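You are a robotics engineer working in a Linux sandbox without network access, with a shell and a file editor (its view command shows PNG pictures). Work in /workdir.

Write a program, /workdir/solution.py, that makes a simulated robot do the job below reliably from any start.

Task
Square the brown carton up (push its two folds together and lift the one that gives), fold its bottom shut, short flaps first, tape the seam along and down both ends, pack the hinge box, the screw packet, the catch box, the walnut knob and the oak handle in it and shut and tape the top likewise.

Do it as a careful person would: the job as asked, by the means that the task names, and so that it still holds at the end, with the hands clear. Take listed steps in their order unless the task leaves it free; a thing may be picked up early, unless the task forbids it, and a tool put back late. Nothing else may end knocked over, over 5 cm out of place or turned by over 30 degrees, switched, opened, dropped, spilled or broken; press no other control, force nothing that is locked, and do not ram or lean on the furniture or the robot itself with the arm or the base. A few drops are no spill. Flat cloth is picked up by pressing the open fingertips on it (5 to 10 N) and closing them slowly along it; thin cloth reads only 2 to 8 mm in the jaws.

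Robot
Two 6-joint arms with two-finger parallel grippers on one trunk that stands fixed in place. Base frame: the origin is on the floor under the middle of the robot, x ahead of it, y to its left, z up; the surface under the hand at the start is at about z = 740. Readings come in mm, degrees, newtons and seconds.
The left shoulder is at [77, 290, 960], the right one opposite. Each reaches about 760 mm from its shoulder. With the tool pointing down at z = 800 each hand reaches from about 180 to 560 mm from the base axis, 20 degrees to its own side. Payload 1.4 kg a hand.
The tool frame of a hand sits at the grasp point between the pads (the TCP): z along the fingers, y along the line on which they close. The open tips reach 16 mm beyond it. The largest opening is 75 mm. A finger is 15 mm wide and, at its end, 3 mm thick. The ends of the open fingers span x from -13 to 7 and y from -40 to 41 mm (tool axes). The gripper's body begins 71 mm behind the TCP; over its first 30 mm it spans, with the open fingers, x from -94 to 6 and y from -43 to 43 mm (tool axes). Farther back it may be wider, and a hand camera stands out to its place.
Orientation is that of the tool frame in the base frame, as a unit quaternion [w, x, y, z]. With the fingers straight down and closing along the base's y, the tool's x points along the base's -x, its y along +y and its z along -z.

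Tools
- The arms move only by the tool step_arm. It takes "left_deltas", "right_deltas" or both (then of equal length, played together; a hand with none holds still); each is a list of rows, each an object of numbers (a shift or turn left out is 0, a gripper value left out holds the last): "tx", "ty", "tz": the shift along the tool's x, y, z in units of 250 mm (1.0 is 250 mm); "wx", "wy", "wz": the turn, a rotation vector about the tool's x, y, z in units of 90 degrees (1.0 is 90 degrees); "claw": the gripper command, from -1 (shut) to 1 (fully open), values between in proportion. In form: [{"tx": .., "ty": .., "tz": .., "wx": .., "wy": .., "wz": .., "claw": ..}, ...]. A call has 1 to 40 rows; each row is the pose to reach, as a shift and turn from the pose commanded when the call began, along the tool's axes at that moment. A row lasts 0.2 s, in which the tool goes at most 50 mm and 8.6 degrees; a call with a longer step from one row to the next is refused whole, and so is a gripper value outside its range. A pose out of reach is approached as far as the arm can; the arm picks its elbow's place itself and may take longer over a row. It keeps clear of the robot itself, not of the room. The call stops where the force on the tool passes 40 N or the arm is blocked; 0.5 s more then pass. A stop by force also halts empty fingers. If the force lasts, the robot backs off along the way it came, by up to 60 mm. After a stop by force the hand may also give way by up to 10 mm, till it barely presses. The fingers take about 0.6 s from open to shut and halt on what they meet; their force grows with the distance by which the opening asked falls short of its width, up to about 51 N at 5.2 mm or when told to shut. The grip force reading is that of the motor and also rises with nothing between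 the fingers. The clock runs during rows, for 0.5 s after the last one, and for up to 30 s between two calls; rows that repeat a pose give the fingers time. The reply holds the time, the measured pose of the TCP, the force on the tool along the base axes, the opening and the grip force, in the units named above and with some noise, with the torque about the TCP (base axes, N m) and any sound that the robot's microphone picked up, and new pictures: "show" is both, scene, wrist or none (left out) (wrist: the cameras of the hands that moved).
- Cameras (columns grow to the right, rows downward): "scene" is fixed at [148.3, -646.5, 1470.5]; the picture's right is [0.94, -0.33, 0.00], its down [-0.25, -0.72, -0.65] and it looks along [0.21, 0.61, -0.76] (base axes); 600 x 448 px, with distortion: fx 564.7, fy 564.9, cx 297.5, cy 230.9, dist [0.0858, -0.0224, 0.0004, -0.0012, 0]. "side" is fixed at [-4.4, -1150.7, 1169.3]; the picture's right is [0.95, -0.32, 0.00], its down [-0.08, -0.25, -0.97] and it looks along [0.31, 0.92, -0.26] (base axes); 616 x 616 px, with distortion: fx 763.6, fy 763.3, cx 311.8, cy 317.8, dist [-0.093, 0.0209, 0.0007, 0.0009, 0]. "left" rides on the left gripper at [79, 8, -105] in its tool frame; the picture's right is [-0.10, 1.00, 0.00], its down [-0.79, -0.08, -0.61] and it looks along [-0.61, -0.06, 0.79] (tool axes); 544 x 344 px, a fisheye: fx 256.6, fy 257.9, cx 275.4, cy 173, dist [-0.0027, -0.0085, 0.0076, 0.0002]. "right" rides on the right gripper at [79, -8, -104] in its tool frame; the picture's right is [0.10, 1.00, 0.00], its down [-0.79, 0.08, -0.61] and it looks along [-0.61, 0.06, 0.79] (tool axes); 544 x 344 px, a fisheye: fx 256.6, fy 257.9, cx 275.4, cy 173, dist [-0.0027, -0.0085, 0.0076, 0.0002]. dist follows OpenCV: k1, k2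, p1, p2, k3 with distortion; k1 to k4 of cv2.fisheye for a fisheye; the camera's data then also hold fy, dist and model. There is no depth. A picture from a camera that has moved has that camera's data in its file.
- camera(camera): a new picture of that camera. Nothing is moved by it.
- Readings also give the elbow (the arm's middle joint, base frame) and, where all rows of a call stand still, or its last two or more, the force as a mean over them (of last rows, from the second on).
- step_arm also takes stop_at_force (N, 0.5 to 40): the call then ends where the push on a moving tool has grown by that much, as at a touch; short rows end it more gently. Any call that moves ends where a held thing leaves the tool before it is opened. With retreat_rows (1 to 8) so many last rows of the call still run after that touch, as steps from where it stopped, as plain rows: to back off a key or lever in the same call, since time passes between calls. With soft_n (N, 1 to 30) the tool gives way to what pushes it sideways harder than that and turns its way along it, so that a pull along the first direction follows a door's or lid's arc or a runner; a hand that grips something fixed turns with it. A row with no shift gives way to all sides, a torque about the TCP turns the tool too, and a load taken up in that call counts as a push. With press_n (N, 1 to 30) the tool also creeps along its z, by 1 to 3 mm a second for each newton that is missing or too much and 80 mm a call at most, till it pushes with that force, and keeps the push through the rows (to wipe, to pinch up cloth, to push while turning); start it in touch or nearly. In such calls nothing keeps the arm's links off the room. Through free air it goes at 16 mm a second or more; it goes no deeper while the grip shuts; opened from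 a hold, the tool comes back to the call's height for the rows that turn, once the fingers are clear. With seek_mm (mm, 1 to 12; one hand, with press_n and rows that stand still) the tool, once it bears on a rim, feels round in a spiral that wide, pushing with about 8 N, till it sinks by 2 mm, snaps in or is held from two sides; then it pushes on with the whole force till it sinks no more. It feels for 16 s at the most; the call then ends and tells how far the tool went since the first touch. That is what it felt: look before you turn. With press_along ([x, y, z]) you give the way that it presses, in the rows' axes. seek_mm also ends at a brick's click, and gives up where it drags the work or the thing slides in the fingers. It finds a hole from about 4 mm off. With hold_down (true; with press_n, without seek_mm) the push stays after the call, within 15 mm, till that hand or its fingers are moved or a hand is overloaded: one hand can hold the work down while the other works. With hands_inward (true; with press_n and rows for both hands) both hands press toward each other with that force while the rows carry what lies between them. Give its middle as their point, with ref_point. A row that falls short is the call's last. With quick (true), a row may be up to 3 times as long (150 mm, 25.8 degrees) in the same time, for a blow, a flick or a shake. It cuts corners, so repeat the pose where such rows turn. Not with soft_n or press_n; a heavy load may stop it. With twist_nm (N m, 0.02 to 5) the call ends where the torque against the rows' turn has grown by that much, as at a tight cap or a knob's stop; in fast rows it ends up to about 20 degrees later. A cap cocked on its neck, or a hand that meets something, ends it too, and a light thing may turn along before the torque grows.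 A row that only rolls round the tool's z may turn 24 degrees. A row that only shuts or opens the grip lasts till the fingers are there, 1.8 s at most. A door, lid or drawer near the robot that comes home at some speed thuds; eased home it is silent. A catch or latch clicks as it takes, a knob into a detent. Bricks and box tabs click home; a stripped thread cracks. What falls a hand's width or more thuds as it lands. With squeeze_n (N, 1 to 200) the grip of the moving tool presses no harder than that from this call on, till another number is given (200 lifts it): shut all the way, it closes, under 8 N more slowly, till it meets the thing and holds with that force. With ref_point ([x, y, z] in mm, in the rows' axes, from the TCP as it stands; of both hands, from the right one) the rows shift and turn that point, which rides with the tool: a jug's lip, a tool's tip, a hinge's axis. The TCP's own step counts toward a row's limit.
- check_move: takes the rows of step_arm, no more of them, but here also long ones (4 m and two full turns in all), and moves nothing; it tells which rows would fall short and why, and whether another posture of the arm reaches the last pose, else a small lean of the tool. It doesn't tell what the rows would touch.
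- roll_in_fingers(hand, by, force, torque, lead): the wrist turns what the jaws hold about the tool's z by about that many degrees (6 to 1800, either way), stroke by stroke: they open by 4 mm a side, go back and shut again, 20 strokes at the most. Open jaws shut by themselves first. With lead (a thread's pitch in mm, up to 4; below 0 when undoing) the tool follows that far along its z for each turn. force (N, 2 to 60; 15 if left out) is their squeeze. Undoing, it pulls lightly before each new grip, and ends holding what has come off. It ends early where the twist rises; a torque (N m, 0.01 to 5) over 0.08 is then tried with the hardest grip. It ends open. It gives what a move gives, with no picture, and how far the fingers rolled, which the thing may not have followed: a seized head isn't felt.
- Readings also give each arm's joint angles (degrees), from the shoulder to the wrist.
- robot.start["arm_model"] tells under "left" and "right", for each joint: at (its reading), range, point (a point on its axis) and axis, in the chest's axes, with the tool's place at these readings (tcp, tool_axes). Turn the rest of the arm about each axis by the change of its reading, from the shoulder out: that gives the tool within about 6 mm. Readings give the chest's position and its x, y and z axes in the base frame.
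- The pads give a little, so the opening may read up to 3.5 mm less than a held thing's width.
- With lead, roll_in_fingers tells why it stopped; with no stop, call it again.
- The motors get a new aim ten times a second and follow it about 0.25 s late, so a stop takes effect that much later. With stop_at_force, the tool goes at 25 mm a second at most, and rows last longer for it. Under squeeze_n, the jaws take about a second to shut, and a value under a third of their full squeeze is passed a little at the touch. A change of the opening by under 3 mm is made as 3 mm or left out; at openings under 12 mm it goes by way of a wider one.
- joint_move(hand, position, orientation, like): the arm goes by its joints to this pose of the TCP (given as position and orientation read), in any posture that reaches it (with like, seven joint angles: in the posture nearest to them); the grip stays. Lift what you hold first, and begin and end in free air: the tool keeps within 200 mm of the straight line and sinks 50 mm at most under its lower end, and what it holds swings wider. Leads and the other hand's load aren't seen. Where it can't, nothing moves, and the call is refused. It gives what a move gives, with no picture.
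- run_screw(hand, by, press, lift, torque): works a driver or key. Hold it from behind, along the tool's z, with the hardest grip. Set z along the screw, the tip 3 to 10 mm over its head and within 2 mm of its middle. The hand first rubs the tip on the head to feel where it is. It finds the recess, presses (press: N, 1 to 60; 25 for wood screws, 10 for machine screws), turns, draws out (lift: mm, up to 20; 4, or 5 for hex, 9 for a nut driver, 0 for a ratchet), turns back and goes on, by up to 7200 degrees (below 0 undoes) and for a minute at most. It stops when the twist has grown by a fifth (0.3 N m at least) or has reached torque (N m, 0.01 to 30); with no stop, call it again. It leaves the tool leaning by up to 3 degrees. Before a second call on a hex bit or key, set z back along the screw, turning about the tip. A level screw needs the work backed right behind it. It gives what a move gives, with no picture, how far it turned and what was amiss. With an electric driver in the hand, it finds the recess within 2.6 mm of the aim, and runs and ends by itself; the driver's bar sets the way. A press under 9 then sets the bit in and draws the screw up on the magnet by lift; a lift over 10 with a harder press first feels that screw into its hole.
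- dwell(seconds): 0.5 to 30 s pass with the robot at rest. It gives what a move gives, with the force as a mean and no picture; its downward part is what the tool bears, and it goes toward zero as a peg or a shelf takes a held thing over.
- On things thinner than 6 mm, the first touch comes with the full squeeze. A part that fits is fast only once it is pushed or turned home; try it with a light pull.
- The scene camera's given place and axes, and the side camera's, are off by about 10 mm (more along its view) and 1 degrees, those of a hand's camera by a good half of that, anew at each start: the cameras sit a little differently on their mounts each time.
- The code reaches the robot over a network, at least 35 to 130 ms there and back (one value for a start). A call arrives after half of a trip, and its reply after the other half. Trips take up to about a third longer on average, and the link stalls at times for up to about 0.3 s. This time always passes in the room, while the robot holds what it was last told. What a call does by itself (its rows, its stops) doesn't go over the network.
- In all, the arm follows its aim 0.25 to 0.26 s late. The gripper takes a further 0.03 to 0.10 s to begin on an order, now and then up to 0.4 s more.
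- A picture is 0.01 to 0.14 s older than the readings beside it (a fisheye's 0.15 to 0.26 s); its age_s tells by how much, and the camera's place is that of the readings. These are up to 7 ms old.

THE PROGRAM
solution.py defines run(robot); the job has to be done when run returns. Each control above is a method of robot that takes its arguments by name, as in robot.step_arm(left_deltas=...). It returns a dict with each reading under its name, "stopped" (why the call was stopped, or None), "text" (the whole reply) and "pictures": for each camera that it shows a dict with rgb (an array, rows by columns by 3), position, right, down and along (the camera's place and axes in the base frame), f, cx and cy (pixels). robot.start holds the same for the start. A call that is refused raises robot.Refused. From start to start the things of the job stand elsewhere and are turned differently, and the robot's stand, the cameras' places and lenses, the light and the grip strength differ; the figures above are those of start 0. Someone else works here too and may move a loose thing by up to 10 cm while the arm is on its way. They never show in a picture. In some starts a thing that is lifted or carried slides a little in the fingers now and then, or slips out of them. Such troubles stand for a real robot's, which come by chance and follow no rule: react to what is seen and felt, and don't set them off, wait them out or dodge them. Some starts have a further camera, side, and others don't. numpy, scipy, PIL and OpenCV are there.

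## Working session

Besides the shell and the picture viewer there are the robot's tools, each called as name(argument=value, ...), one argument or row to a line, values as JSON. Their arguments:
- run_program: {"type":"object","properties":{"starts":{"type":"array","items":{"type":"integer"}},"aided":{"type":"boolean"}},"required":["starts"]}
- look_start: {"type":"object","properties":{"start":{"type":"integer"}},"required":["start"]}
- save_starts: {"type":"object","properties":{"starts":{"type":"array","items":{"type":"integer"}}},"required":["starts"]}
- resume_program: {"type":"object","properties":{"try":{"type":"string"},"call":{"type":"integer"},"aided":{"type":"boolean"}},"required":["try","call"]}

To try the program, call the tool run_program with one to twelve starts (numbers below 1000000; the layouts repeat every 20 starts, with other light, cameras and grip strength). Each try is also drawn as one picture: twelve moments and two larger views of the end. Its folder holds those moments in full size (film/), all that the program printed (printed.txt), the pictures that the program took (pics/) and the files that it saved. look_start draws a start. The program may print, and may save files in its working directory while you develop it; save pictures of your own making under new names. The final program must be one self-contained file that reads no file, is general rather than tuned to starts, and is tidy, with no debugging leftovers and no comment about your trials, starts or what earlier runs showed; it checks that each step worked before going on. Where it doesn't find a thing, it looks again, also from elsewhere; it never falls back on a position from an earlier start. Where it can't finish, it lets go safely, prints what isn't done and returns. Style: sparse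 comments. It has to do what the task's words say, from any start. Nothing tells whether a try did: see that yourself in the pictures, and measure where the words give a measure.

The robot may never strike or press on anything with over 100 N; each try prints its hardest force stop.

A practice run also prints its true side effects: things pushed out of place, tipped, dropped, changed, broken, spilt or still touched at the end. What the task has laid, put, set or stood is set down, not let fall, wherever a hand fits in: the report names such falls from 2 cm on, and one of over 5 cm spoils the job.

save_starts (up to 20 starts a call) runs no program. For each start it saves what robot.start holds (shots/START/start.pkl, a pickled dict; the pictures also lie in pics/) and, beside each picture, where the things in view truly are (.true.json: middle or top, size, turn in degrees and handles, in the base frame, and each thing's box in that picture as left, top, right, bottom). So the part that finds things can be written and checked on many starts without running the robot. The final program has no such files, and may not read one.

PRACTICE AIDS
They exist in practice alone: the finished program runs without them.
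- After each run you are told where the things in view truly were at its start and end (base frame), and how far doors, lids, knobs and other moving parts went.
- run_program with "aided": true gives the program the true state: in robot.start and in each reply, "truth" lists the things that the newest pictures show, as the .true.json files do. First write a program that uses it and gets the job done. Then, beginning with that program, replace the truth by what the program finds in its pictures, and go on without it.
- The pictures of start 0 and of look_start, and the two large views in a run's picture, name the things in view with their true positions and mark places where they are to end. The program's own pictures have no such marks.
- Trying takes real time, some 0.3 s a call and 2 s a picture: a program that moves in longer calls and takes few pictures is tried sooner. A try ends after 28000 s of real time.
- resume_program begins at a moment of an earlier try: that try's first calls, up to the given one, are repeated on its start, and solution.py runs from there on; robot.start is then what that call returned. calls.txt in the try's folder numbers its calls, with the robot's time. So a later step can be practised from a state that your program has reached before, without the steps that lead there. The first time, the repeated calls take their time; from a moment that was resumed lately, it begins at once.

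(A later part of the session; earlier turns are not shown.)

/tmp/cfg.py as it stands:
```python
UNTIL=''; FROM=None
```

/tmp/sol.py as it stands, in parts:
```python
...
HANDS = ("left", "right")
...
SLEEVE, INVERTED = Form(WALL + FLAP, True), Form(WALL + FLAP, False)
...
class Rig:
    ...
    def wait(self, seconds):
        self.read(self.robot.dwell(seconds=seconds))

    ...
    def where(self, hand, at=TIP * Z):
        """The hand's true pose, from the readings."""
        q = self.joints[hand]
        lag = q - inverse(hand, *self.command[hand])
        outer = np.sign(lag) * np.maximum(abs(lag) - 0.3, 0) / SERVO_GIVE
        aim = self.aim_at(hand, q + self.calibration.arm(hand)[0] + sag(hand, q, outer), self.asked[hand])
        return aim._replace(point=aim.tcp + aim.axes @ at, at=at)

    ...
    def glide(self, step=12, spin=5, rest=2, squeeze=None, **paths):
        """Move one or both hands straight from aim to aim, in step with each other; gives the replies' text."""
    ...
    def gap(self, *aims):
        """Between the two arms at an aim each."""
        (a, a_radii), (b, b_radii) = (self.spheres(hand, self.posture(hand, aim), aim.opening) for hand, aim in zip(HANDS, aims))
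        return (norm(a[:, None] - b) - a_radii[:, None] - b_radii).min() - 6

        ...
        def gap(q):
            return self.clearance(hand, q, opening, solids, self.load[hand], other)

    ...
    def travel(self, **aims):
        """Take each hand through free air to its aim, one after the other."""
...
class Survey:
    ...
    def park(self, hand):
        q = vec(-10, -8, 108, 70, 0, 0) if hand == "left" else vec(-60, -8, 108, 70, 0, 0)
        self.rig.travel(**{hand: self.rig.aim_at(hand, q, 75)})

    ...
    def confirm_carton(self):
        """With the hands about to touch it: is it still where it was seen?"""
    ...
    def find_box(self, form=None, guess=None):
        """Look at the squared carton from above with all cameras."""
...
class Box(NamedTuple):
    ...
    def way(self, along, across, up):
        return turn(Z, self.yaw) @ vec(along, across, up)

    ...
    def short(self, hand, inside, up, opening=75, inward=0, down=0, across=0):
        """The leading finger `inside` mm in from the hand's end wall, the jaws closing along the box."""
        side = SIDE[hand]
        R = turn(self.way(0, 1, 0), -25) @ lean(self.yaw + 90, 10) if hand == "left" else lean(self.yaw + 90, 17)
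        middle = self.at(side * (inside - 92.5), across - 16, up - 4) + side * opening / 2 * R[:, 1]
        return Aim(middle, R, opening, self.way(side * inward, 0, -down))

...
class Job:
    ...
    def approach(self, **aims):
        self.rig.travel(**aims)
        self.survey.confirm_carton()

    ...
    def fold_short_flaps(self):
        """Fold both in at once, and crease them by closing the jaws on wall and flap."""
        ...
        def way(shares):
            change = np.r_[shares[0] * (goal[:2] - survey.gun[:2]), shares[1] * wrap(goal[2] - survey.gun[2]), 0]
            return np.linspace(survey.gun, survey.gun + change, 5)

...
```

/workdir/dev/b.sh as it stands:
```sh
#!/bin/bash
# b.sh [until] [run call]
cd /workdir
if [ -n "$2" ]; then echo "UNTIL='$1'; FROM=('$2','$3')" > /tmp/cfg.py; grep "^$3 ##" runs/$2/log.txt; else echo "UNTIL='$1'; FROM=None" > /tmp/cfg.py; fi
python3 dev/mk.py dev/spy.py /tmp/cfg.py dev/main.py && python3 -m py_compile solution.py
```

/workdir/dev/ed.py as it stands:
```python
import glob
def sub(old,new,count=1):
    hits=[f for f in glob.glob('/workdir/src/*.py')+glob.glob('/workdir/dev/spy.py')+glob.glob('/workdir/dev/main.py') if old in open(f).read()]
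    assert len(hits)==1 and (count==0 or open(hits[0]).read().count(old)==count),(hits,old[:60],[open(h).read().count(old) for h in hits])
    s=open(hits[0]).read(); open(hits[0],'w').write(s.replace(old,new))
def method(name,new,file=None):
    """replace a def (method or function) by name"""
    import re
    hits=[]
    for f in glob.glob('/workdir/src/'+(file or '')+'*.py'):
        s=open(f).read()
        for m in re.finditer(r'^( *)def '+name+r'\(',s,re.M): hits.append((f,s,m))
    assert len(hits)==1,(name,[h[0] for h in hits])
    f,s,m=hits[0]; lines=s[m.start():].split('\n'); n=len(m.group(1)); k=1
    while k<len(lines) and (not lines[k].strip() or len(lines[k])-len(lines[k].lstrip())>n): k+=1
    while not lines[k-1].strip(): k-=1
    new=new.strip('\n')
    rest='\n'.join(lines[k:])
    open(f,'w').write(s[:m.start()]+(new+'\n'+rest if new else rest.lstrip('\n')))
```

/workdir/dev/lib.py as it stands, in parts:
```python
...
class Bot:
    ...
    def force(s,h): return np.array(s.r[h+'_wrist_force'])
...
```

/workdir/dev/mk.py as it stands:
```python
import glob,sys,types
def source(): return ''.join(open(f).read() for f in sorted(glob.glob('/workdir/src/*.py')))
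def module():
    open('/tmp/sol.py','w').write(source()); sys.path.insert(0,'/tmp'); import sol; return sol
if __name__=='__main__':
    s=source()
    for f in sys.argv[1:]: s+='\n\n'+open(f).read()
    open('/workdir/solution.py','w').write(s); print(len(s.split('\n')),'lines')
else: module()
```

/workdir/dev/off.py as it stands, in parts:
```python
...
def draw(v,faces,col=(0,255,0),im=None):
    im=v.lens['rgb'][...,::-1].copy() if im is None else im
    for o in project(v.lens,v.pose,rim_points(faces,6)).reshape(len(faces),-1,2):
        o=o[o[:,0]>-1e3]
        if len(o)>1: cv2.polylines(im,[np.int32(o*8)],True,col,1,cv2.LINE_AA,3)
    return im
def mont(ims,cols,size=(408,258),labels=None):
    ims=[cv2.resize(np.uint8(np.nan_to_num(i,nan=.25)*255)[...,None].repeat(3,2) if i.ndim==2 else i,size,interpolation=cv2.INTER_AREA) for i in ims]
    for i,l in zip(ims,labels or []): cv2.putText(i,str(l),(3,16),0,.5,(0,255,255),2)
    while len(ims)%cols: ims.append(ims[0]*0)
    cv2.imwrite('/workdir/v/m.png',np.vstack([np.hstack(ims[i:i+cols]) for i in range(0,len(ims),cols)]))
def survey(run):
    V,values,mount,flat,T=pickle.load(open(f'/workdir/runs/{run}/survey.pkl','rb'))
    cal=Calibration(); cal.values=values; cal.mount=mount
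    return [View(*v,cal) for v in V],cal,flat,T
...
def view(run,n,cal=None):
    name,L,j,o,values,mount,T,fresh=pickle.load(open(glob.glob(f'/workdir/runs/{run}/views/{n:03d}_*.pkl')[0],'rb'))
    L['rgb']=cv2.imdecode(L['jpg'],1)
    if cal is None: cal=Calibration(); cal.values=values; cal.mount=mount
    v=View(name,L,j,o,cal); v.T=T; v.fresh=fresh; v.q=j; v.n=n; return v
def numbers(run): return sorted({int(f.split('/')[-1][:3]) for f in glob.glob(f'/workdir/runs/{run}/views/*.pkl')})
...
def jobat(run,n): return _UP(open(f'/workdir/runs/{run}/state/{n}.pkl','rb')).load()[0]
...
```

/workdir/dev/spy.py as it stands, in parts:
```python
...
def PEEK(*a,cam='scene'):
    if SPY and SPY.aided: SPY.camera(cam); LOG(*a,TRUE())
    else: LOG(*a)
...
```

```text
start 157: the program ran to its end; ended at 1183 s after 492 calls; force stops 0; side effects: none; picture: runs/123_start157/film.png
truly, at the start (base frame, mm): brown carton middle [422.0, -147.0, 742.0], turned -100.0 degrees; hinge box middle [694.0, 85.0, 761.0], turned -89.0 degrees; brown carton inside top [380.0, -140.0, 808.0], turned -100.0 degrees; screw packet middle [601.0, 69.0, 763.0], turned -78.0 degrees; catch box middle [591.0, 172.0, 759.0], turned -85.0 degrees; walnut knob middle [683.0, 195.0, 765.0], turned -173.0 degrees; oak handle middle [625.0, 274.0, 760.0], turned -167.0 degrees; brown carton left bottom flap middle [350.0, -104.0, 748.0], turned to 0.0 degrees (shut 90.0, open 0.0); brown carton front bottom flap middle [341.0, -133.0, 742.0], turned to 0.0 degrees (shut 90.0, open 0.0); brown carton left wall middle [427.0, -118.0, 748.0], turned to 2.0 degrees (shut 90.0, open 0.0); brown carton back bottom flap middle [319.0, -261.0, 750.0], turned to 0.0 degrees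 (shut 90.0, open 0.0); brown carton right bottom flap middle [317.0, -291.0, 744.0], turned to -0.0 degrees (shut 90.0, open 0.0); brown carton back wall middle [399.0, -275.0, 750.0], turned to 178.0 degrees (shut 90.0, open 0.0); brown carton left top flap middle [503.0, -131.0, 748.0], turned to 0.0 degrees (shut 90.0, open 0.0); brown carton right wall middle [394.0, -305.0, 744.0], turned to 2.0 degrees (shut 90.0, open 0.0); brown carton front top flap middle [502.0, -161.0, 742.0], turned to 0.0 degrees (shut 90.0, open 0.0)
truly, at the end (base frame, mm): brown carton middle [474.0, -52.0, 790.0], turned -44.0 degrees; hinge box middle [462.0, -155.0, 760.0], turned 35.0 degrees; brown carton inside top [427.0, -99.0, 748.0], turned -44.0 degrees; screw packet middle [443.0, -98.0, 759.0], turned 46.0 degrees; catch box middle [372.0, -78.0, 758.0], turned 49.0 degrees; walnut knob middle [407.0, -143.0, 761.0], turned -109.0 degrees; oak handle middle [409.0, -88.0, 758.0], turned -134.0 degrees; blue tape gun middle [382.0, -486.0, 769.0], turned -14.0 degrees; brown carton left wall middle [360.0, -34.0, 790.0], turned to 87.2 degrees (shut 90.0, open 0.0); brown carton left top flap middle [385.0, -56.0, 831.0], turned to 96.2 degrees (shut 90.0, open 0.0); brown carton front top flap middle [451.0, -75.0, 838.0], turned to 90.6 degrees (shut 90.0, open 0.0); brown carton left bottom flap middle [385.0, -56.0, 746.0], turned to 89.8 degrees (shut 90.0, open 0.0); brown carton back top flap middle [408.0, -128.0, 838.0], turned to 90.5 degrees (shut 90.0, open 0.0); fittings board middle [638.0, 169.0, 744.0], turned -173.0 degrees
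truly, parts that move: brown carton left bottom flap turns from 90 (shut) to 0 (open) degrees: 0 at the start, 0 to 165.8 on the way, 89.8 at the end; brown carton front bottom flap turns from 90 (shut) to 0 (open) degrees: 0 at the start, -1.5 to 90.7 on the way, 90.3 at the end; brown carton left wall turns from 90 (shut) to 0 (open) degrees: 2 at the start, 2 to 135 on the way, 87.2 at the end; brown carton back bottom flap turns from 90 (shut) to 0 (open) degrees: 0 at the start, -24.5 to 90.7 on the way, 90.1 at the end; brown carton right bottom flap turns from 90 (shut) to 0 (open) degrees: -0 at the start, -0 to 167.4 on the way, 89.8 at the end; brown carton back wall turns from 90 (shut) to 0 (open) degrees: 178 at the start, 45 to 178 on the way, 92.8 at the end; brown carton left top flap turns from 90 (shut) to 0 (open) degrees: 0 at the start, -4.2 to 159.2 on the way, 96.2 at the end; brown carton right wall turns from 90 (shut) to 0 (open) degrees: 2 at the start, 2 to 135 on the way, 87.2 at the end

start 156: the program ran to its end; ended at 1179 s after 502 calls; force stops 0; side effects: none; picture: runs/123_start156/film.png
truly, at the start (base frame, mm): brown carton middle [290.0, -52.0, 742.0], turned -91.0 degrees; hinge box middle [481.0, 255.0, 761.0], turned -10.0 degrees; brown carton inside top [248.0, -51.0, 808.0], turned -91.0 degrees; screw packet middle [478.0, 161.0, 763.0], turned 1.0 degrees; catch box middle [376.0, 171.0, 759.0], turned -6.0 degrees; walnut knob middle [371.0, 266.0, 765.0], turned -94.0 degrees; oak handle middle [283.0, 225.0, 760.0], turned -88.0 degrees; brown carton front top flap middle [372.0, -53.0, 742.0], turned to 0.0 degrees (shut 90.0, open 0.0); brown carton left wall middle [291.0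, -22.0, 748.0], turned to 2.0 degrees (shut 90.0, open 0.0); brown carton left top flap middle [368.0, -23.0, 748.0], turned to 0.0 degrees (shut 90.0, open 0.0); fittings board middle [387.0, 216.0, 744.0], turned -94.0 degrees; brown carton back wall middle [288.0, -182.0, 750.0], turned to 178.0 degrees (shut 90.0, open 0.0); brown carton back top flap middle [369.0, -183.0, 750.0], turned to 0.0 degrees (shut 90.0, open 0.0); brown carton right wall middle [288.0, -212.0, 744.0], turned to 2.0 degrees (shut 90.0, open 0.0); brown carton right top flap middle [365.0, -213.0, 744.0], turned to -0.0 degrees (shut 90.0, open 0.0); brown carton left bottom flap middle [214.0, -20.0, 748.0], turned to 0.0 degrees (shut 90.0, open 0.0)
truly, at the end (base frame, mm): brown carton middle [456.0, -47.0, 790.0], turned -43.0 degrees; hinge box middle [442.0, -147.0, 760.0], turned 46.0 degrees; brown carton inside top [411.0, -96.0, 748.0], turned -43.0 degrees; screw packet middle [426.0, -90.0, 759.0], turned 47.0 degrees; catch box middle [348.0, -72.0, 758.0], turned 44.0 degrees; walnut knob middle [390.0, -132.0, 761.0], turned -49.0 degrees; oak handle middle [388.0, -82.0, 758.0], turned 47.0 degrees; fittings board middle [387.0, 216.0, 744.0], turned -94.0 degrees; blue tape gun middle [388.0, -450.0, 769.0], turned -4.0 degrees; brown carton left wall middle [338.0, -27.0, 790.0], turned to 92.4 degrees (shut 90.0, open 0.0); brown carton left top flap middle [361.0, -51.0, 833.0], turned to 92.6 degrees (shut 90.0, open 0.0); brown carton front top flap middle [434.0, -71.0, 838.0], turned to 90.4 degrees (shut 90.0, open 0.0); brown carton left bottom flap middle [361.0, -51.0, 746.0], turned to 89.8 degrees (shut 90.0, open 0.0); brown carton back top flap middle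 [383.0, -116.0, 838.0], turned to 90.4 degrees (shut 90.0, open 0.0); brown carton front bottom flap middle [434.0, -71.0, 742.0], turned to 90.2 degrees (shut 90.0, open 0.0); brown carton back wall middle [361.0, -140.0, 790.0], turned to 87.6 degrees (shut 90.0, open 0.0)
truly, parts that move: brown carton front top flap turns from 90 (shut) to 0 (open) degrees: 0 at the start, -11.3 to 90.4 on the way, 90.4 at the end; brown carton left wall turns from 90 (shut) to 0 (open) degrees: 2 at the start, 2 to 135 on the way, 92.4 at the end; brown carton left top flap turns from 90 (shut) to 0 (open) degrees: 0 at the start, -4.5 to 155.2 on the way, 92.6 at the end; brown carton back wall turns from 90 (shut) to 0 (open) degrees: 178 at the start, 45 to 178 on the way, 87.6 at the end; brown carton back top flap turns from 90 (shut) to 0 (open) degrees: 0 at the start, -3.3 to 90.5 on the way, 90.4 at the end; brown carton right wall turns from 90 (shut) to 0 (open) degrees: 2 at the start, 2 to 135 on the way, 92.4 at the end; brown carton right top flap turns from 90 (shut) to 0 (open) degrees: -0 at the start, -0.1 to 155 on the way, 92.3 at the end; brown carton left bottom flap turns from 90 (shut) to 0 (open) degrees: 0 at the start, 0 to 165.7 on the way, 89.8 at the end

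start 164: the program ran to its end; ended at 1115 s after 460 calls; force stops 0; side effects: none; picture: runs/123_start164/film.png
truly, at the start (base frame, mm): brown carton middle [357.0, -202.0, 742.0], turned -98.0 degrees; hinge box middle [494.0, 306.0, 761.0], turned 52.0 degrees; brown carton inside top [315.0, -196.0, 808.0], turned -98.0 degrees; screw packet middle [576.0, 261.0, 763.0], turned 63.0 degrees; catch box middle [520.0, 175.0, 759.0], turned 56.0 degrees; walnut knob middle [434.0, 214.0, 765.0], turned -32.0 degrees; oak handle middle [430.0, 116.0, 760.0], turned -26.0 degrees; brown carton left wall middle [361.0, -172.0, 748.0], turned to 2.0 degrees (shut 90.0, open 0.0); brown carton left bottom flap middle [284.0, -162.0, 748.0], turned to 0.0 degrees (shut 90.0, open 0.0); brown carton front bottom flap middle [276.0, -191.0, 742.0], turned to 0.0 degrees (shut 90.0, open 0.0); brown carton left top flap middle [438.0, -183.0, 748.0], turned to 0.0 degrees (shut 90.0, open 0.0); brown carton front top flap middle [438.0, -213.0, 742.0], turned to 0.0 degrees (shut 90.0, open 0.0); brown carton back wall middle [339.0, -331.0, 750.0], turned to 178.0 degrees (shut 90.0, open 0.0); brown carton back bottom flap middle [259.0, -320.0, 750.0], turned to 0.0 degrees (shut 90.0, open 0.0); brown carton back top flap middle [420.0, -342.0, 750.0], turned to 0.0 degrees (shut 90.0, open 0.0); brown carton right wall middle [335.0, -361.0, 744.0], turned to 2.0 degrees (shut 90.0, open 0.0)
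truly, at the end (base frame, mm): brown carton middle [444.0, -55.0, 790.0], turned -42.0 degrees; hinge box middle [440.0, -163.0, 760.0], turned 49.0 degrees; brown carton inside top [399.0, -105.0, 748.0], turned -42.0 degrees; screw packet middle [418.0, -110.0, 761.0], turned 49.0 degrees; catch box middle [344.0, -91.0, 758.0], turned 51.0 degrees; walnut knob middle [385.0, -149.0, 762.0], turned 34.0 degrees; oak handle middle [382.0, -97.0, 756.0], turned 51.0 degrees; blue tape gun middle [333.0, -502.0, 769.0], turned -19.0 degrees; fittings board middle [485.0, 206.0, 744.0], turned -32.0 degrees; brown carton left wall middle [329.0, -42.0, 790.0], turned to 87.3 degrees (shut 90.0, open 0.0); brown carton left top flap middle [355.0, -63.0, 830.0], turned to 96.4 degrees (shut 90.0, open 0.0); brown carton front top flap middle [422.0, -80.0, 838.0], turned to 90.6 degrees (shut 90.0, open 0.0); brown carton left bottom flap middle [355.0, -63.0, 746.0], turned to 89.8 degrees (shut 90.0, open 0.0); brown carton back top flap middle [381.0, -134.0, 838.0], turned to 90.4 degrees (shut 90.0, open 0.0); brown carton back wall middle [359.0, -158.0, 790.0], turned to 92.7 degrees (shut 90.0, open 0.0); brown carton front bottom flap middle [422.0, -80.0, 742.0], turned to 90.2 degrees (shut 90.0, open 0.0)
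truly, parts that move: brown carton left wall turns from 90 (shut) to 0 (open) degrees: 2 at the start, 2 to 135 on the way, 87.3 at the end; brown carton left bottom flap turns from 90 (shut) to 0 (open) degrees: 0 at the start, 0 to 168.1 on the way, 89.8 at the end; brown carton front bottom flap turns from 90 (shut) to 0 (open) degrees: 0 at the start, -1.5 to 90.7 on the way, 90.2 at the end; brown carton left top flap turns from 90 (shut) to 0 (open) degrees: 0 at the start, -0.1 to 158.8 on the way, 96.4 at the end; brown carton front top flap turns from 90 (shut) to 0 (open) degrees: 0 at the start, -11.8 to 90.6 on the way, 90.6 at the end; brown carton back wall turns from 90 (shut) to 0 (open) degrees: 178 at the start, 45 to 178 on the way, 92.7 at the end; brown carton back bottom flap turns from 90 (shut) to 0 (open) degrees: 0 at the start, -12.3 to 90.8 on the way, 90.2 at the end; brown carton back top flap turns from 90 (shut) to 0 (open) degrees: 0 at the start, -2.8 to 90.5 on the way, 90.4 at the end

start 169: the program ran to its end; ended at 1136 s after 472 calls; force stops 0; side effects: none; picture: runs/123_start169/film.png
truly, at the start (base frame, mm): brown carton middle [334.0, -55.0, 742.0], turned -65.0 degrees; hinge box middle [580.0, 366.0, 761.0], turned -11.0 degrees; brown carton inside top [296.0, -73.0, 808.0], turned -65.0 degrees; screw packet middle [576.0, 272.0, 763.0], turned 0.0 degrees; catch box middle [474.0, 283.0, 759.0], turned -7.0 degrees; walnut knob middle [470.0, 377.0, 765.0], turned -95.0 degrees; oak handle middle [381.0, 337.0, 760.0], turned -89.0 degrees; brown carton left bottom flap middle [251.0, -61.0, 748.0], turned to 0.0 degrees (shut 90.0, open 0.0); brown carton left wall middle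 [322.0, -28.0, 748.0], turned to 2.0 degrees (shut 90.0, open 0.0); brown carton front bottom flap middle [261.0, -89.0, 742.0], turned to 0.0 degrees (shut 90.0, open 0.0); brown carton left top flap middle [392.0, 5.0, 748.0], turned to 0.0 degrees (shut 90.0, open 0.0); brown carton front top flap middle [408.0, -21.0, 742.0], turned to 0.0 degrees (shut 90.0, open 0.0); brown carton back bottom flap middle [316.0, -207.0, 750.0], turned to 0.0 degrees (shut 90.0, open 0.0); brown carton back wall middle [389.0, -173.0, 750.0], turned to 178.0 degrees (shut 90.0, open 0.0); brown carton right bottom flap middle [332.0, -233.0, 744.0], turned to -0.0 degrees (shut 90.0, open 0.0); brown carton right wall middle [402.0, -200.0, 744.0], turned to 2.0 degrees (shut 90.0, open 0.0)
truly, at the end (base frame, mm): brown carton middle [430.0, -58.0, 790.0], turned -45.0 degrees; hinge box middle [419.0, -165.0, 760.0], turned 45.0 degrees; brown carton inside top [383.0, -105.0, 748.0], turned -45.0 degrees; screw packet middle [400.0, -107.0, 760.0], turned 47.0 degrees; catch box middle [325.0, -89.0, 758.0], turned 42.0 degrees; walnut knob middle [367.0, -149.0, 761.0], turned -68.0 degrees; oak handle middle [365.0, -99.0, 758.0], turned -133.0 degrees; fittings board middle [486.0, 328.0, 744.0], turned -95.0 degrees; brown carton left wall middle [316.0, -40.0, 790.0], turned to 87.2 degrees (shut 90.0, open 0.0); brown carton left top flap middle [341.0, -62.0, 831.0], turned to 95.3 degrees (shut 90.0, open 0.0); blue tape gun middle [445.0, -383.0, 769.0], turned 16.0 degrees; brown carton front top flap middle [406.0, -81.0, 838.0], turned to 90.6 degrees (shut 90.0, open 0.0); brown carton left bottom flap middle [341.0, -62.0, 746.0], turned to 89.8 degrees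 (shut 90.0, open 0.0); brown carton back wall middle [340.0, -157.0, 790.0], turned to 92.8 degrees (shut 90.0, open 0.0); brown carton back top flap middle [364.0, -134.0, 838.0], turned to 90.4 degrees (shut 90.0, open 0.0); brown carton front bottom flap middle [406.0, -81.0, 742.0], turned to 90.1 degrees (shut 90.0, open 0.0)
truly, parts that move: brown carton left bottom flap turns from 90 (shut) to 0 (open) degrees: 0 at the start, 0 to 166.3 on the way, 89.8 at the end; brown carton left wall turns from 90 (shut) to 0 (open) degrees: 2 at the start, 2 to 135 on the way, 87.2 at the end; brown carton front bottom flap turns from 90 (shut) to 0 (open) degrees: 0 at the start, 0 to 90.7 on the way, 90.1 at the end; brown carton left top flap turns from 90 (shut) to 0 (open) degrees: 0 at the start, -3.7 to 159.5 on the way, 95.3 at the end; brown carton front top flap turns from 90 (shut) to 0 (open) degrees: 0 at the start, -13.7 to 90.6 on the way, 90.6 at the end; brown carton back bottom flap turns from 90 (shut) to 0 (open) degrees: 0 at the start, -10.9 to 90.7 on the way, 90.1 at the end; brown carton back wall turns from 90 (shut) to 0 (open) degrees: 178 at the start, 45 to 178 on the way, 92.8 at the end; brown carton right bottom flap turns from 90 (shut) to 0 (open) degrees: -0 at the start, -0 to 167.4 on the way, 89.8 at the end

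start 153: the program ran to its end; ended at 2487 s after 1046 calls; force stops 1, the hardest at 40 N; side effects: none; picture: runs/123_start153/film.png
truly, at the start (base frame, mm): hinge box middle [659.0, 245.0, 761.0], turned 10.0 degrees; brown carton inside top [436.0, -192.0, 808.0], turned -105.0 degrees; screw packet middle [689.0, 156.0, 763.0], turned 21.0 degrees; catch box middle [590.0, 130.0, 759.0], turned 14.0 degrees; walnut knob middle [553.0, 217.0, 765.0], turned -74.0 degrees; oak handle middle [484.0, 148.0, 760.0], turned -68.0 degrees; brown carton front bottom flap middle [398.0, -182.0, 742.0], turned to 0.0 degrees (shut 90.0, open 0.0); brown carton left bottom flap middle [410.0, -154.0, 748.0], turned to 0.0 degrees (shut 90.0, open 0.0); brown carton back bottom flap middle [365.0, -307.0, 750.0], turned to 0.0 degrees (shut 90.0, open 0.0); brown carton left wall middle [485.0, -174.0, 748.0], turned to 2.0 degrees (shut 90.0, open 0.0); brown carton back wall middle [443.0, -329.0, 750.0], turned to 178.0 degrees (shut 90.0, open 0.0); brown carton right bottom flap middle [361.0, -338.0, 744.0], turned to -0.0 degrees (shut 90.0, open 0.0); brown carton right wall middle [435.0, -358.0, 744.0], turned to 2.0 degrees (shut 90.0, open 0.0); brown carton left top flap middle [560.0, -194.0, 748.0], turned to 0.0 degrees (shut 90.0, open 0.0); brown carton front top flap middle [556.0, -224.0, 742.0], turned to 0.0 degrees (shut 90.0, open 0.0); brown carton back top flap middle [522.0, -350.0, 750.0], turned to 0.0 degrees (shut 90.0, open 0.0)
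truly, at the end (base frame, mm): brown carton middle [351.0, -168.0, 854.0], turned -41.0 degrees; hinge box middle [659.0, 245.0, 761.0], turned 10.0 degrees; brown carton inside top [395.0, -118.0, 896.0], turned -41.0 degrees; screw packet middle [689.0, 156.0, 763.0], turned 21.0 degrees; catch box middle [590.0, 130.0, 759.0], turned 14.0 degrees; walnut knob middle [553.0, 217.0, 765.0], turned -74.0 degrees; oak handle middle [484.0, 148.0, 760.0], turned -68.0 degrees; brown carton left bottom flap middle [324.0, -56.0, 931.0], turned to -0.8 degrees (shut 90.0, open 0.0); brown carton front bottom flap middle [351.0, -169.0, 935.0], turned to -0.6 degrees (shut 90.0, open 0.0); brown carton back bottom flap middle [446.0, -69.0, 935.0], turned to -6.2 degrees (shut 90.0, open 0.0); brown carton left wall middle [325.0, -56.0, 854.0], turned to 87.3 degrees (shut 90.0, open 0.0); brown carton back wall middle [444.0, -72.0, 854.0], turned to 92.7 degrees (shut 90.0, open 0.0); brown carton right bottom flap middle [447.0, -162.0, 890.0], turned to 103.6 degrees (shut 90.0, open 0.0); brown carton left top flap middle [325.0, -57.0, 777.0], turned to 1.1 degrees (shut 90.0, open 0.0); brown carton right wall middle [470.0, -184.0, 854.0], turned to 87.3 degrees (shut 90.0, open 0.0); brown carton front top flap middle [351.0, -168.0, 773.0], turned to 0.2 degrees (shut 90.0, open 0.0)
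truly, parts that move: brown carton front bottom flap turns from 90 (shut) to 0 (open) degrees: 0 at the start, -1.4 to 0.6 on the way, -0.6 at the end; brown carton left bottom flap turns from 90 (shut) to 0 (open) degrees: 0 at the start, -23 to 43.8 on the way, -0.8 at the end; brown carton back bottom flap turns from 90 (shut) to 0 (open) degrees: 0 at the start, -18.8 to 0.5 on the way, -6.2 at the end; brown carton left wall turns from 90 (shut) to 0 (open) degrees: 2 at the start, 2 to 135 on the way, 87.3 at the end; brown carton back wall turns from 90 (shut) to 0 (open) degrees: 178 at the start, 45 to 178 on the way, 92.7 at the end; brown carton right bottom flap turns from 90 (shut) to 0 (open) degrees: -0 at the start, -0 to 172 on the way, 103.6 at the end; brown carton right wall turns from 90 (shut) to 0 (open) degrees: 2 at the start, 2 to 135 on the way, 87.3 at the end; brown carton left top flap turns from 90 (shut) to 0 (open) degrees: 0 at the start, 0 to 3.2 on the way, 1.1 at the end
FAILED 56 square the carton a move ended early: out of reach
FAILED 71 square the carton a move ended early: out of reach
FAILED 179 fold the short bottom flaps the carton does not rest as it should
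FAILED 1046 END could not fold the short bottom flaps

start 158: the program ran to its end; ended at 1149 s after 495 calls; force stops 0; side effects: none; picture: runs/123_start158/film.png
truly, at the start (base frame, mm): brown carton middle [474.0, -147.0, 742.0], turned -87.0 degrees; hinge box middle [442.0, 192.0, 761.0], turned 162.0 degrees; brown carton inside top [432.0, -149.0, 808.0], turned -87.0 degrees; screw packet middle [457.0, 285.0, 763.0], turned 173.0 degrees; catch box middle [558.0, 261.0, 759.0], turned 166.0 degrees; walnut knob middle [549.0, 167.0, 765.0], turned 78.0 degrees; oak handle middle [643.0, 196.0, 760.0], turned 84.0 degrees; brown carton left bottom flap middle [395.0, -121.0, 748.0], turned to 0.0 degrees (shut 90.0, open 0.0); brown carton front bottom flap middle [392.0, -151.0, 742.0], turned to 0.0 degrees (shut 90.0, open 0.0); brown carton left wall middle [472.0, -117.0, 748.0], turned to 2.0 degrees (shut 90.0, open 0.0); brown carton back bottom flap middle [399.0, -281.0, 750.0], turned to 0.0 degrees (shut 90.0, open 0.0); fittings board middle [540.0, 218.0, 744.0], turned 78.0 degrees; brown carton right bottom flap middle [404.0, -311.0, 744.0], turned to -0.0 degrees (shut 90.0, open 0.0); brown carton back wall middle [480.0, -277.0, 750.0], turned to 178.0 degrees (shut 90.0, open 0.0); brown carton left top flap middle [549.0, -113.0, 748.0], turned to 0.0 degrees (shut 90.0, open 0.0); brown carton front top flap middle [555.0, -143.0, 742.0], turned to 0.0 degrees (shut 90.0, open 0.0)
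truly, at the end (base frame, mm): brown carton middle [457.0, -39.0, 790.0], turned -44.0 degrees; hinge box middle [449.0, -143.0, 760.0], turned -136.0 degrees; brown carton inside top [410.0, -87.0, 748.0], turned -44.0 degrees; screw packet middle [431.0, -92.0, 761.0], turned -132.0 degrees; catch box middle [357.0, -67.0, 758.0], turned -136.0 degrees; walnut knob middle [391.0, -133.0, 761.0], turned 142.0 degrees; oak handle middle [396.0, -82.0, 756.0], turned -131.0 degrees; brown carton left wall middle [343.0, -22.0, 790.0], turned to 87.0 degrees (shut 90.0, open 0.0); brown carton left top flap middle [368.0, -44.0, 831.0], turned to 95.9 degrees (shut 90.0, open 0.0); fittings board middle [540.0, 218.0, 744.0], turned 78.0 degrees; brown carton front top flap middle [433.0, -63.0, 838.0], turned to 90.6 degrees (shut 90.0, open 0.0); brown carton left bottom flap middle [368.0, -44.0, 746.0], turned to 89.8 degrees (shut 90.0, open 0.0); brown carton back top flap middle [391.0, -116.0, 838.0], turned to 90.4 degrees (shut 90.0, open 0.0); blue tape gun middle [511.0, -517.0, 769.0], turned 2.0 degrees; brown carton front bottom flap middle [433.0, -63.0, 742.0], turned to 90.1 degrees (shut 90.0, open 0.0)
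truly, parts that move: brown carton left bottom flap turns from 90 (shut) to 0 (open) degrees: 0 at the start, 0 to 167.9 on the way, 89.8 at the end; brown carton front bottom flap turns from 90 (shut) to 0 (open) degrees: 0 at the start, -1.5 to 90.6 on the way, 90.1 at the end; brown carton left wall turns from 90 (shut) to 0 (open) degrees: 2 at the start, 2 to 135 on the way, 87 at the end; brown carton back bottom flap turns from 90 (shut) to 0 (open) degrees: 0 at the start, -22.2 to 90.5 on the way, 90.1 at the end; brown carton right bottom flap turns from 90 (shut) to 0 (open) degrees: -0 at the start, -0 to 170.5 on the way, 89.8 at the end; brown carton back wall turns from 90 (shut) to 0 (open) degrees: 178 at the start, 45 to 178 on the way, 93 at the end; brown carton left top flap turns from 90 (shut) to 0 (open) degrees: 0 at the start, 0 to 159.2 on the way, 95.9 at the end; brown carton front top flap turns from 90 (shut) to 0 (open) degrees: 0 at the start, -11.7 to 90.6 on the way, 90.6 at the end

start 163: the program ran to its end; ended at 1275 s after 535 calls; force stops 0; side effects: none; picture: runs/123_start163/film.png
truly, at the start (base frame, mm): brown carton middle [397.0, -117.0, 742.0], turned -92.0 degrees; hinge box middle [420.0, 314.0, 761.0], turned 48.0 degrees; brown carton inside top [354.0, -115.0, 808.0], turned -92.0 degrees; screw packet middle [499.0, 263.0, 763.0], turned 59.0 degrees; catch box middle [436.0, 181.0, 759.0], turned 52.0 degrees; walnut knob middle [353.0, 226.0, 765.0], turned -36.0 degrees; oak handle middle [342.0, 129.0, 760.0], turned -30.0 degrees; fittings board middle [404.0, 214.0, 744.0], turned -36.0 degrees; brown carton left bottom flap middle [320.0, -84.0, 748.0], turned to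 0.0 degrees (shut 90.0, open 0.0); brown carton front bottom flap middle [315.0, -114.0, 742.0], turned to 0.0 degrees (shut 90.0, open 0.0); brown carton left wall middle [397.0, -87.0, 748.0], turned to 2.0 degrees (shut 90.0, open 0.0); brown carton back bottom flap middle [311.0, -244.0, 750.0], turned to 0.0 degrees (shut 90.0, open 0.0); brown carton back wall middle [393.0, -246.0, 750.0], turned to 178.0 degrees (shut 90.0, open 0.0); brown carton right bottom flap middle [314.0, -274.0, 744.0], turned to -0.0 degrees (shut 90.0, open 0.0); brown carton left top flap middle [475.0, -89.0, 748.0], turned to 0.0 degrees (shut 90.0, open 0.0); brown carton front top flap middle [478.0, -119.0, 742.0], turned to 0.0 degrees (shut 90.0, open 0.0)
truly, at the end (base frame, mm): brown carton middle [471.0, -55.0, 790.0], turned -45.0 degrees; hinge box middle [452.0, -158.0, 760.0], turned 44.0 degrees; brown carton inside top [424.0, -102.0, 748.0], turned -45.0 degrees; screw packet middle [438.0, -106.0, 759.0], turned 47.0 degrees; catch box middle [369.0, -80.0, 758.0], turned 47.0 degrees; walnut knob middle [403.0, -145.0, 761.0], turned 28.0 degrees; oak handle middle [405.0, -92.0, 758.0], turned 48.0 degrees; fittings board middle [404.0, 214.0, 744.0], turned -36.0 degrees; blue tape gun middle [407.0, -491.0, 769.0], turned -3.0 degrees; brown carton left wall middle [358.0, -36.0, 790.0], turned to 87.0 degrees (shut 90.0, open 0.0); brown carton left top flap middle [382.0, -58.0, 831.0], turned to 95.8 degrees (shut 90.0, open 0.0); brown carton front top flap middle [448.0, -78.0, 838.0], turned to 90.6 degrees (shut 90.0, open 0.0); brown carton left bottom flap middle [382.0, -58.0, 746.0], turned to 89.8 degrees (shut 90.0, open 0.0); brown carton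 back top flap middle [405.0, -130.0, 838.0], turned to 90.4 degrees (shut 90.0, open 0.0); brown carton front bottom flap middle [448.0, -78.0, 742.0], turned to 90.1 degrees (shut 90.0, open 0.0); brown carton back wall middle [382.0, -154.0, 790.0], turned to 93.0 degrees (shut 90.0, open 0.0)
truly, parts that move: brown carton left bottom flap turns from 90 (shut) to 0 (open) degrees: 0 at the start, 0 to 166.3 on the way, 89.8 at the end; brown carton front bottom flap turns from 90 (shut) to 0 (open) degrees: 0 at the start, -0.4 to 90.7 on the way, 90.1 at the end; brown carton left wall turns from 90 (shut) to 0 (open) degrees: 2 at the start, 2 to 135 on the way, 87 at the end; brown carton back bottom flap turns from 90 (shut) to 0 (open) degrees: 0 at the start, -26.8 to 90.8 on the way, 90.1 at the end; brown carton back wall turns from 90 (shut) to 0 (open) degrees: 178 at the start, 45 to 178 on the way, 93 at the end; brown carton right bottom flap turns from 90 (shut) to 0 (open) degrees: -0 at the start, -0 to 167.6 on the way, 89.8 at the end; brown carton left top flap turns from 90 (shut) to 0 (open) degrees: 0 at the start, -3 to 157.8 on the way, 95.8 at the end; brown carton front top flap turns from 90 (shut) to 0 (open) degrees: 0 at the start, -11 to 90.6 on the way, 90.6 at the end
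FAILED 168 tape the bottom what the right hand held slipped out
FAILED 284 pack the hinge box what the left hand held slipped out
FAILED 392 pack the oak handle the oak handle is not under the hand
```

```bash
cd /workdir; cp -r src dev/src_123; awk '$1>=50 && $1<=290' runs/123_start153/log.txt | cut -c1-210 | grep -v "heard\|still there\|workplace\| push " | head -90
```

```text
54 flat [ 473.9 -204.6 -105.7] 1.00 
54 room to square -110.19
54 flat goal [ 420. -190. -104.] 13.63
54 stances {'left': (35, 20, 0), 'right': (35, 20, 0)} 21
56   > left hand out of reach, approached as far as the arm can: row 30 (row 30: the arm would meet the other arm; short by 29.0 mm and 3.0 degrees)
56 FAILED square the carton a move ended early: out of reach [('square', 1684), ('unlock', 1655), ('place_flat', 1585), ('slide_flat', 1608), ('approach', 1459), ('travel', 887), ('glide', 734), ('play', 747)]
56 failed [[-0.7, 0.3, 1.4], [0.01, 0.03, 0.0], [0.1, 0.6, -0.6], [0.01, -0.03, 0.02]]
56 ## find the carton again 217
58 identify  
64 flat [ 473.9 -204.2 -105.6] 0.99 
64 ## square the carton 238
69 flat [ 474.3 -204.4 -105.8] 1.00 
69 room to square -111.87
69 flat goal [ 440. -150. -104.] 13.63
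69 stances {'left': (35, 20, 0), 'right': (35, 20, 0)} 21
71   > left hand out of reach, approached as far as the arm can: row 26 (row 26: the arm would meet the other arm; short by 12.0 mm and 3.0 degrees)
71 FAILED square the carton a move ended early: out of reach [('square', 1684), ('unlock', 1655), ('place_flat', 1585), ('slide_flat', 1608), ('approach', 1459), ('travel', 887), ('glide', 734), ('play', 747)]
71 failed [[-2.3, 2.8, -0.3], [-0.01, -0.01, -0.04], [0.7, -0.2, -0.8], [-0.02, -0.08, -0.05]]
71 ## find the carton again 258
73 identify  
79 flat [ 473.5 -204.1 -105.5] 0.99 
79 ## square the carton 275
84 flat [ 473.5 -204.1 -105.5] 0.98 
84 room to square -107.05
84 flat goal [ 440. -150. -104.] 13.63
84 stances {'left': (22, 20, -85), 'right': (22, 20, 0)} 22
94 slid [ 0.8 -1.8 -1.2] [ 3.6 -3.1  1.5] [ 2.3 -3.2  2.6] [ 0.9 -1.7  4.3]
100 flat [ 442.8 -154.1 -103.6] 1.00 
100 room to square 13.63
110 floor -3.06 3.16 [-3.   3.3  5.3] [-1.   0.7  4.6] 0.00 0.00
116 thirty 7.71 [300.9  -0.5  70.8] [ 4.7 11.3  4.9] [ -1.6 -10.5   3. ]
117   > stopped in row 11 (right hand): the force on the tool passed its limit at 40 N (the readings are from after the stop); the commanded pose is now the measured one
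119 cradle [-1.4 -1.   4.3]
122 over [-2.1 -3.5 12. ]
130 box [ 454.5 -132.  -104.2    1.4   -8.7   -1.    -3.9   -6.6] 0.77  
130 ## turn the bottom up 495
130 pinch (55, 35, -20) 36.53
137 pinched 7.10 [-0.5  1.5  3.7]
138 in line 2.70 [-0.1  0.1 -1.3]
139 hang 2.70 [ 1.  -0.9  0.4]
140 down 2.70 [-2.6  1.   0.7]
147 box [ 378.1 -126.2  -44.3   -5.4   -4.1   -5.2   -8.     1.1] 0.90  
147 room to work 15.06
147 ## fold the short bottom flaps 589
155 ready [ 0.7 -0.4  0.6] [-1.5  0.5 -1.3]
156 in [-0.5  1.2 24.4] [-1.5  1.   3.1]
158 pliers [-7.   6.5 25.7] [-4.   1.8  0.1] 37.10 34.50
160   > stopped in row 10 (right hand): the held thing left the tool; the commanded pose is now the measured one
169 box [ 341.7 -270.6  -30.3  -16.5   11.5   46.3  -33.2   90. ] 0.49  
179 box [ 345.  -272.7  -31.7  -18.5  -13.3   24.7   -4.3   90. ] 0.40  
179 FAILED fold the short bottom flaps the carton does not rest as it should [('fold_short_flaps', 1813), ('find_box', 1182)]
179 failed [[-1.4, 0.7, -0.9], [0.02, 0.02, 0.02], [0.3, -1.1, -0.3], [0.02, 0.03, -0.01]]
179 ## find the carton again 714
190 identify (162, False, array([ 352., -269.,   51.,   -9.,   18.,   90.,   -6.,    1.]), 0.35) (162, False, array([ 369., -300.,  -33.,   -3.,   -3.,   90.,   -7.,   -5.]), 0.91)  
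190 room to work -40.09
190 ## make room at the bottom 745
190 drag right 3 180 35 36.89
205 box [ 395.4 -124.   -42.    -4.1   -1.5   90.    -8.5   -0.7] 0.90  
205 room to work 13.15
205 ## fold the short bottom flaps 820
214 ready [-0.6 -0.4  0.4] [-2.8 -0.4 -0.7]
215 in [0.3 0.2 1.9] [-0.2 -0.1  2.6]
217 pliers [ 1.3 -1.9  0. ] [-2.2  0.  -0.2] 17.20 16.80
225 box [ 417.9 -272.1  -50.7   -1.8   -2.4   90.    -7.3    1.5] 0.83  
225 room to work -71.97
225 ## make room at the bottom 904
225 drag right 3 180 15 26.36
240 box [ 393.7 -129.4  -42.2   -4.3   -1.2   90.    -8.5    1.3] 0.92  
240 room to work 12.34
240 ## fold the short bottom flaps 997
249 ready [-0.4  0.   1.7] [-2.9  0.4 -0.8]
250 in [-0.3  0.5  0.2] [-2.   0.   2.9]
252 pliers [ 1.  -2.  -0.3] [-1.9  0.3 -0.7] 16.70 17.00
260 box [ 420.4 -271.3  -54.    -0.9   -2.4   90.    -7.5    2.9] 0.87  
260 room to work -102.26
260 ## make room at the bottom 1072
260 drag right 3 180 15 26.36
275 box [ 393.  -124.8  -41.6   -4.4   -2.6   90.    -8.5   -0.5] 0.93  
275 room to work 11.27
275 ## fold the short bottom flaps 1134
284 ready [-0.5  1.1  0.5] [-0.3 -0.1  0.4]
285 in [ 0.3 -0.2  0.9] [0.  0.9 1.6]
287 pliers [ 1.7 -2.6 -0.3] [-2.2  0.3 -0.7] 17.30 16.80
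```

```bash
cd /workdir; cat dev/spy.py | head -70; cat dev/main.py; grep -h " in \[" runs/089*/log.txt runs/1[012]*/log.txt | grep -v "in line" | python3 -c "
import sys,re,numpy as np
v=np.array([[float(x) for x in re.findall(r'-?\d+\.\d*',l)] for l in sys.stdin]); print(len(v),np.sort(v[:,2])[-8:],np.sort(v[:,5])[-8:])"; cat > /tmp/a.py <<'E'
from off import *
ims=[];lab=[]
run='123_start153'
J=jobat(run,147); S=J.survey
for n in [n for n in numbers(run) if 143<=n<=169][:9]:
    v=view(run,n); ims.append(draw(v,S.carton)); lab.append(f'{run[-3:]} {v.n} {v.name}')
mont(ims,3,labels=lab)
E
dev/py /tmp/a.py
```

```text
import pickle,time,os,traceback,sys
np.set_printoptions(precision=1,suppress=True,linewidth=220)
SPY=None
def LOG(*a):
    s=' '.join(f'{x:.2f}' if isinstance(x,(float,np.floating)) else str(x) for x in a)
    if SPY: open('log.txt','a').write(f'{SPY.n} {s}\n')
    else: print(s)
def TRUE():
    if not SPY or not SPY.T: return ''
    s=SPY; c=s.T.get('brown carton',{})
    o=f"| C{c.get('centre')} y{c.get('yaw')} t{c.get('tilt')}{'' if 'brown carton' in s.fresh else '?'} ".replace('.0','')
    for k,t in sorted(s.T.items(),key=lambda kv:kv[0].split()[::-1]):
        if 'now' in t and 'back wall' not in k: o+=''.join(w[0] for w in k.split())[:2]+f"{t['now']:.0f}{'' if k in s.fresh else '?'} "
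    return o
def PEEK(*a,cam='scene'):
    if SPY and SPY.aided: SPY.camera(cam); LOG(*a,TRUE())
    else: LOG(*a)
class Spy:
    def __init__(s,robot):
        s.r=robot; s.wrench=None; s.n=0; s.T={}; s.fresh=set(); s.Refused=robot.Refused; s.start=robot.start; s.aided='truth' in robot.start; s.see(robot.start)
    def see(s,r):
        if r.get('truth') and r.get('pictures'):
            s.fresh={t['name'].replace('brown carton ','') for t in r['truth']}
            for t in r['truth']: s.T[t['name'].replace('brown carton ','')]=t
    def call(s,k,**kw):
        r=getattr(s.r,k)(**kw); s.n+=1; s.see(r)
        if k!='camera':
            s.wrench=[r.get(h+q) for h in HANDS for q in ('_wrist_force','_moment')]
            e=[l for l in r['text'].split('\n') if not l.startswith(('stops so far','clock','left_','right_','chest','left joints allow','right joints allow'))]
            if e: LOG('  >',' ; '.join(e)[:400])
        return r
    def camera(s,camera): return s.call('camera',camera=camera)
    def __getattr__(s,k): return lambda **kw: s.call(k,**kw)
def spy(robot):
    global SPY
    SPY=Spy(robot); os.makedirs('views',exist_ok=True); look=Rig.look
    def look2(rig,name,lens=None):
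        v=look(rig,name,lens); v.n=SPY.n
        L={k:x for k,x in v.lens.items() if k!='rgb'}; L['jpg']=cv2.imencode('.jpg',v.lens['rgb'],[1,97,cv2.IMWRITE_JPEG_SAMPLING_FACTOR,cv2.IMWRITE_JPEG_SAMPLING_FACTOR_444])[1]
        pickle.dump((name,L,dict(rig.joints),dict(rig.opening),rig.calibration.values,rig.calibration.mount,SPY.T,SPY.fresh),open(f'views/{SPY.n:03d}_{name}.pkl','wb'))
        return v
    Rig.look=look2
    return SPY
def TAPE(job,label):
    r=job.rig; R=r.where('right').axes@WORK_GRIP.axes.T
    PEEK(label,job.box.local(r.where("left").point),r.force["left"],job.roller(),r.force["right"]@turn(Z,job.box.yaw),round(np.degrees(np.arcsin(-R[2,0]))))
def ITEMS(job):
    if SPY and SPY.T: LOG('items',*[f"{f.name[:4]}{job.box.local(vec(*t['centre'])).round()+(0,0,93)} t{t['tilt']:.0f}" for f in FITTINGS if (t:=SPY.T.get(f.name)) and f.name not in [g.name for g in job.unpacked]])
def WHERE(name):
    t=SPY.T.get(name) if SPY else None
    return f"| {t['centre']} {t['yaw']} t{t.get('tilt')}{'' if name in SPY.fresh else '?'}".replace('.0','') if t else ''
def BOX():
    K=('brown carton','back wall','left wall','right wall')
    if not SPY or any(k not in SPY.T for k in K): return ''
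    P=[vec(*SPY.T[k]['centre']) for k in K]; F=[k in SPY.fresh for k in K]
    c=(P[2]+P[3])/2 if F[2] and F[3] else (P[0]+P[1])/2
    return f"| {c[:2]} {azimuth(P[3]-P[2]):.1f}{'' if all(F) else ''.join('01'[f] for f in F)}"
import io
class PK(pickle.Pickler):
    def persistent_id(s,o):
        if o is SPY: return 'SPY'
        if isinstance(o,type) and globals().get(o.__name__) is o and o.__module__==Aim.__module__: return o.__name__
class UP(pickle.Unpickler):
    def persistent_load(s,k): return OldGrip if k=='GunGrip' else globals()[k]
class OldGrip(tuple):
    def __new__(c,*a): return GunGrip(*a[:2])
def MARK(job,label):
    os.makedirs('state',exist_ok=True); PK(open(f'state/{SPY.n}.pkl','wb')).dump((job,SPY.n,SPY.T)); LOG('##',label,round(time.time()-T0))
    if UNTIL and UNTIL in label: raise StopIteration
def FAIL(name,e):
def run(robot):
    r=spy(robot); job=RESTORE(*FROM) if FROM else Job(r)
    try: job.work(); PEEK('## done')
    except StopIteration: pass
    except Exception as e: FAIL('END',e)
110 [ 3.2  3.2  3.4  3.5  3.5  3.5  3.6 24.4] [3.5 3.5 3.6 3.7 3.7 3.8 3.9 4. ]
```

View /workdir/v/m.png

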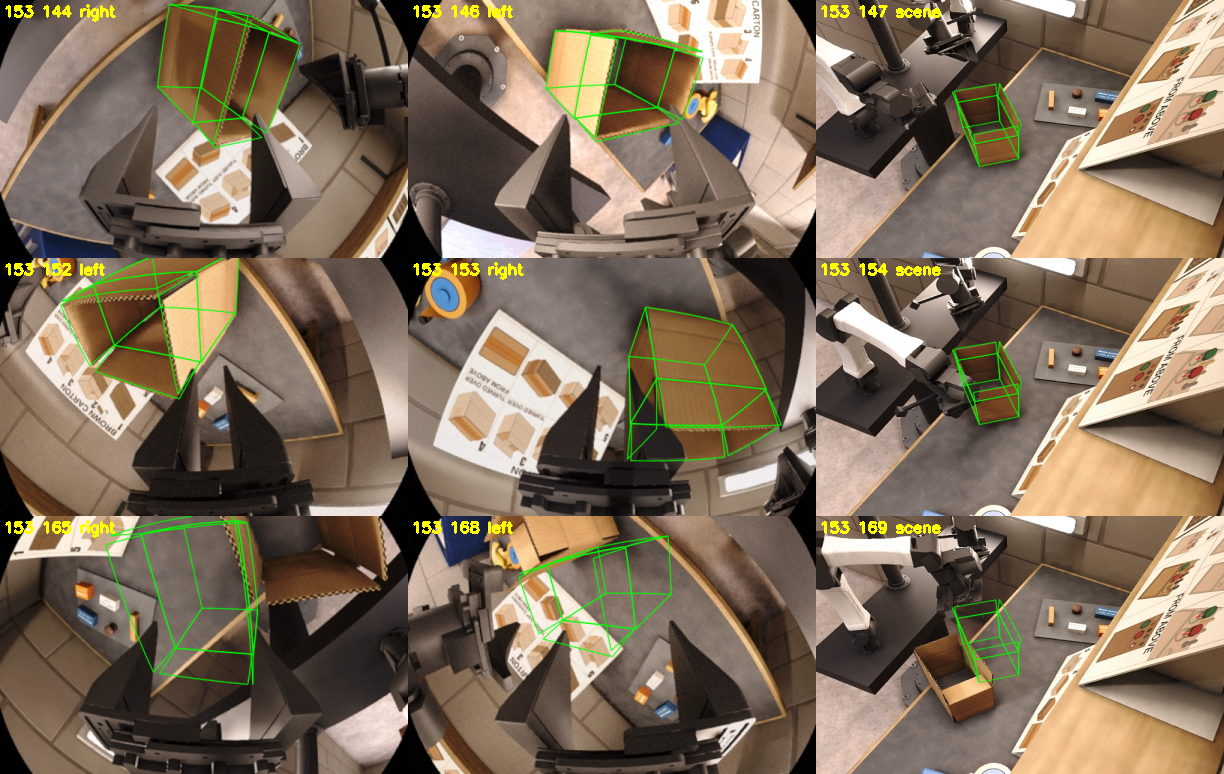

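```bash
cd /workdir; cat > /tmp/e.py <<'E'
from ed import *
method('fold_short_flaps','''    def fold_short_flaps(self):
        """Fold both in at once, or one while the other hand backs the box, and crease them between the jaws."""
        rig, box, ready = self.rig, self.box, (-38, 52, 20)
        stroke = ((0, 48, 30, 2), (20, 42, 50, 5, 2), (35, 30, 65, 3, 5), (42, 8, 75, 0, 6),
                  (40, -15, 75, -2, 5), (38, -36, 75, -4, 4))

        def move(hands, *steps, **manner):
            rig.glide(**manner, **{hand: [box.short(hand, *step) for step in steps] for hand in hands})

        self.approach(left=box.short("left", -50, 100, 20), right=box.short("right", -45, 52, 20, across=-110))
        move(HANDS, ready, step=20)
        first = [hand for hand, angle in zip(HANDS, self.survey.box[[7, 5]]) if angle > 25] or HANDS
        move(first, *stroke, step=10)
        PEEK("in", *rig.force.values())
        first = [hand for hand in first if rig.force[hand][2] < 12]
        second = [hand for hand in HANDS if hand not in first]
        move(second, (0, 30, 75), ready)
        closest, squeeze = ((11, -36, 17), 200) if self.survey.form == INVERTED else ((19, -36, 22), 24)
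        move(first, (39, -36, 45), (26, -36, 32), closest, rest=3, squeeze=squeeze)
        move(second, *stroke, (39, -36, 45), (26, -36, 32), closest, step=10, rest=3, squeeze=squeeze)
        rig.wait(6)
        PEEK("pliers", *rig.force.values(), *rig.opening.values())
        move(HANDS, (42, -34), rest=3)
        move(HANDS, (38, 26, 70), (-30, 40, 20))
        rig.glide(step=25, left=box.short("left", -50, 100, 20), right=box.short("right", -45, 45, 20, across=-130))
        self.survey.box[[5, 7]] = 90
        self.survey.find_box()
''')
method('approach','''    def approach(self, **aims):
        """Bring the hands to the carton, the first of them only once the other arm is out of its way."""
        first = next(iter(aims))
        if self.rig.gap(*(aims[hand] if hand == first else self.rig.where(hand) for hand in HANDS)) < 12:
            self.survey.park(HANDS[first == "left"])
        self.rig.travel(**aims)
        self.survey.confirm_carton()
''')
E
dev/py /tmp/e.py; dev/b.sh "fold the long" 123_start153 147
```

```text
147 ## fold the short bottom flaps 589
2373 lines
```

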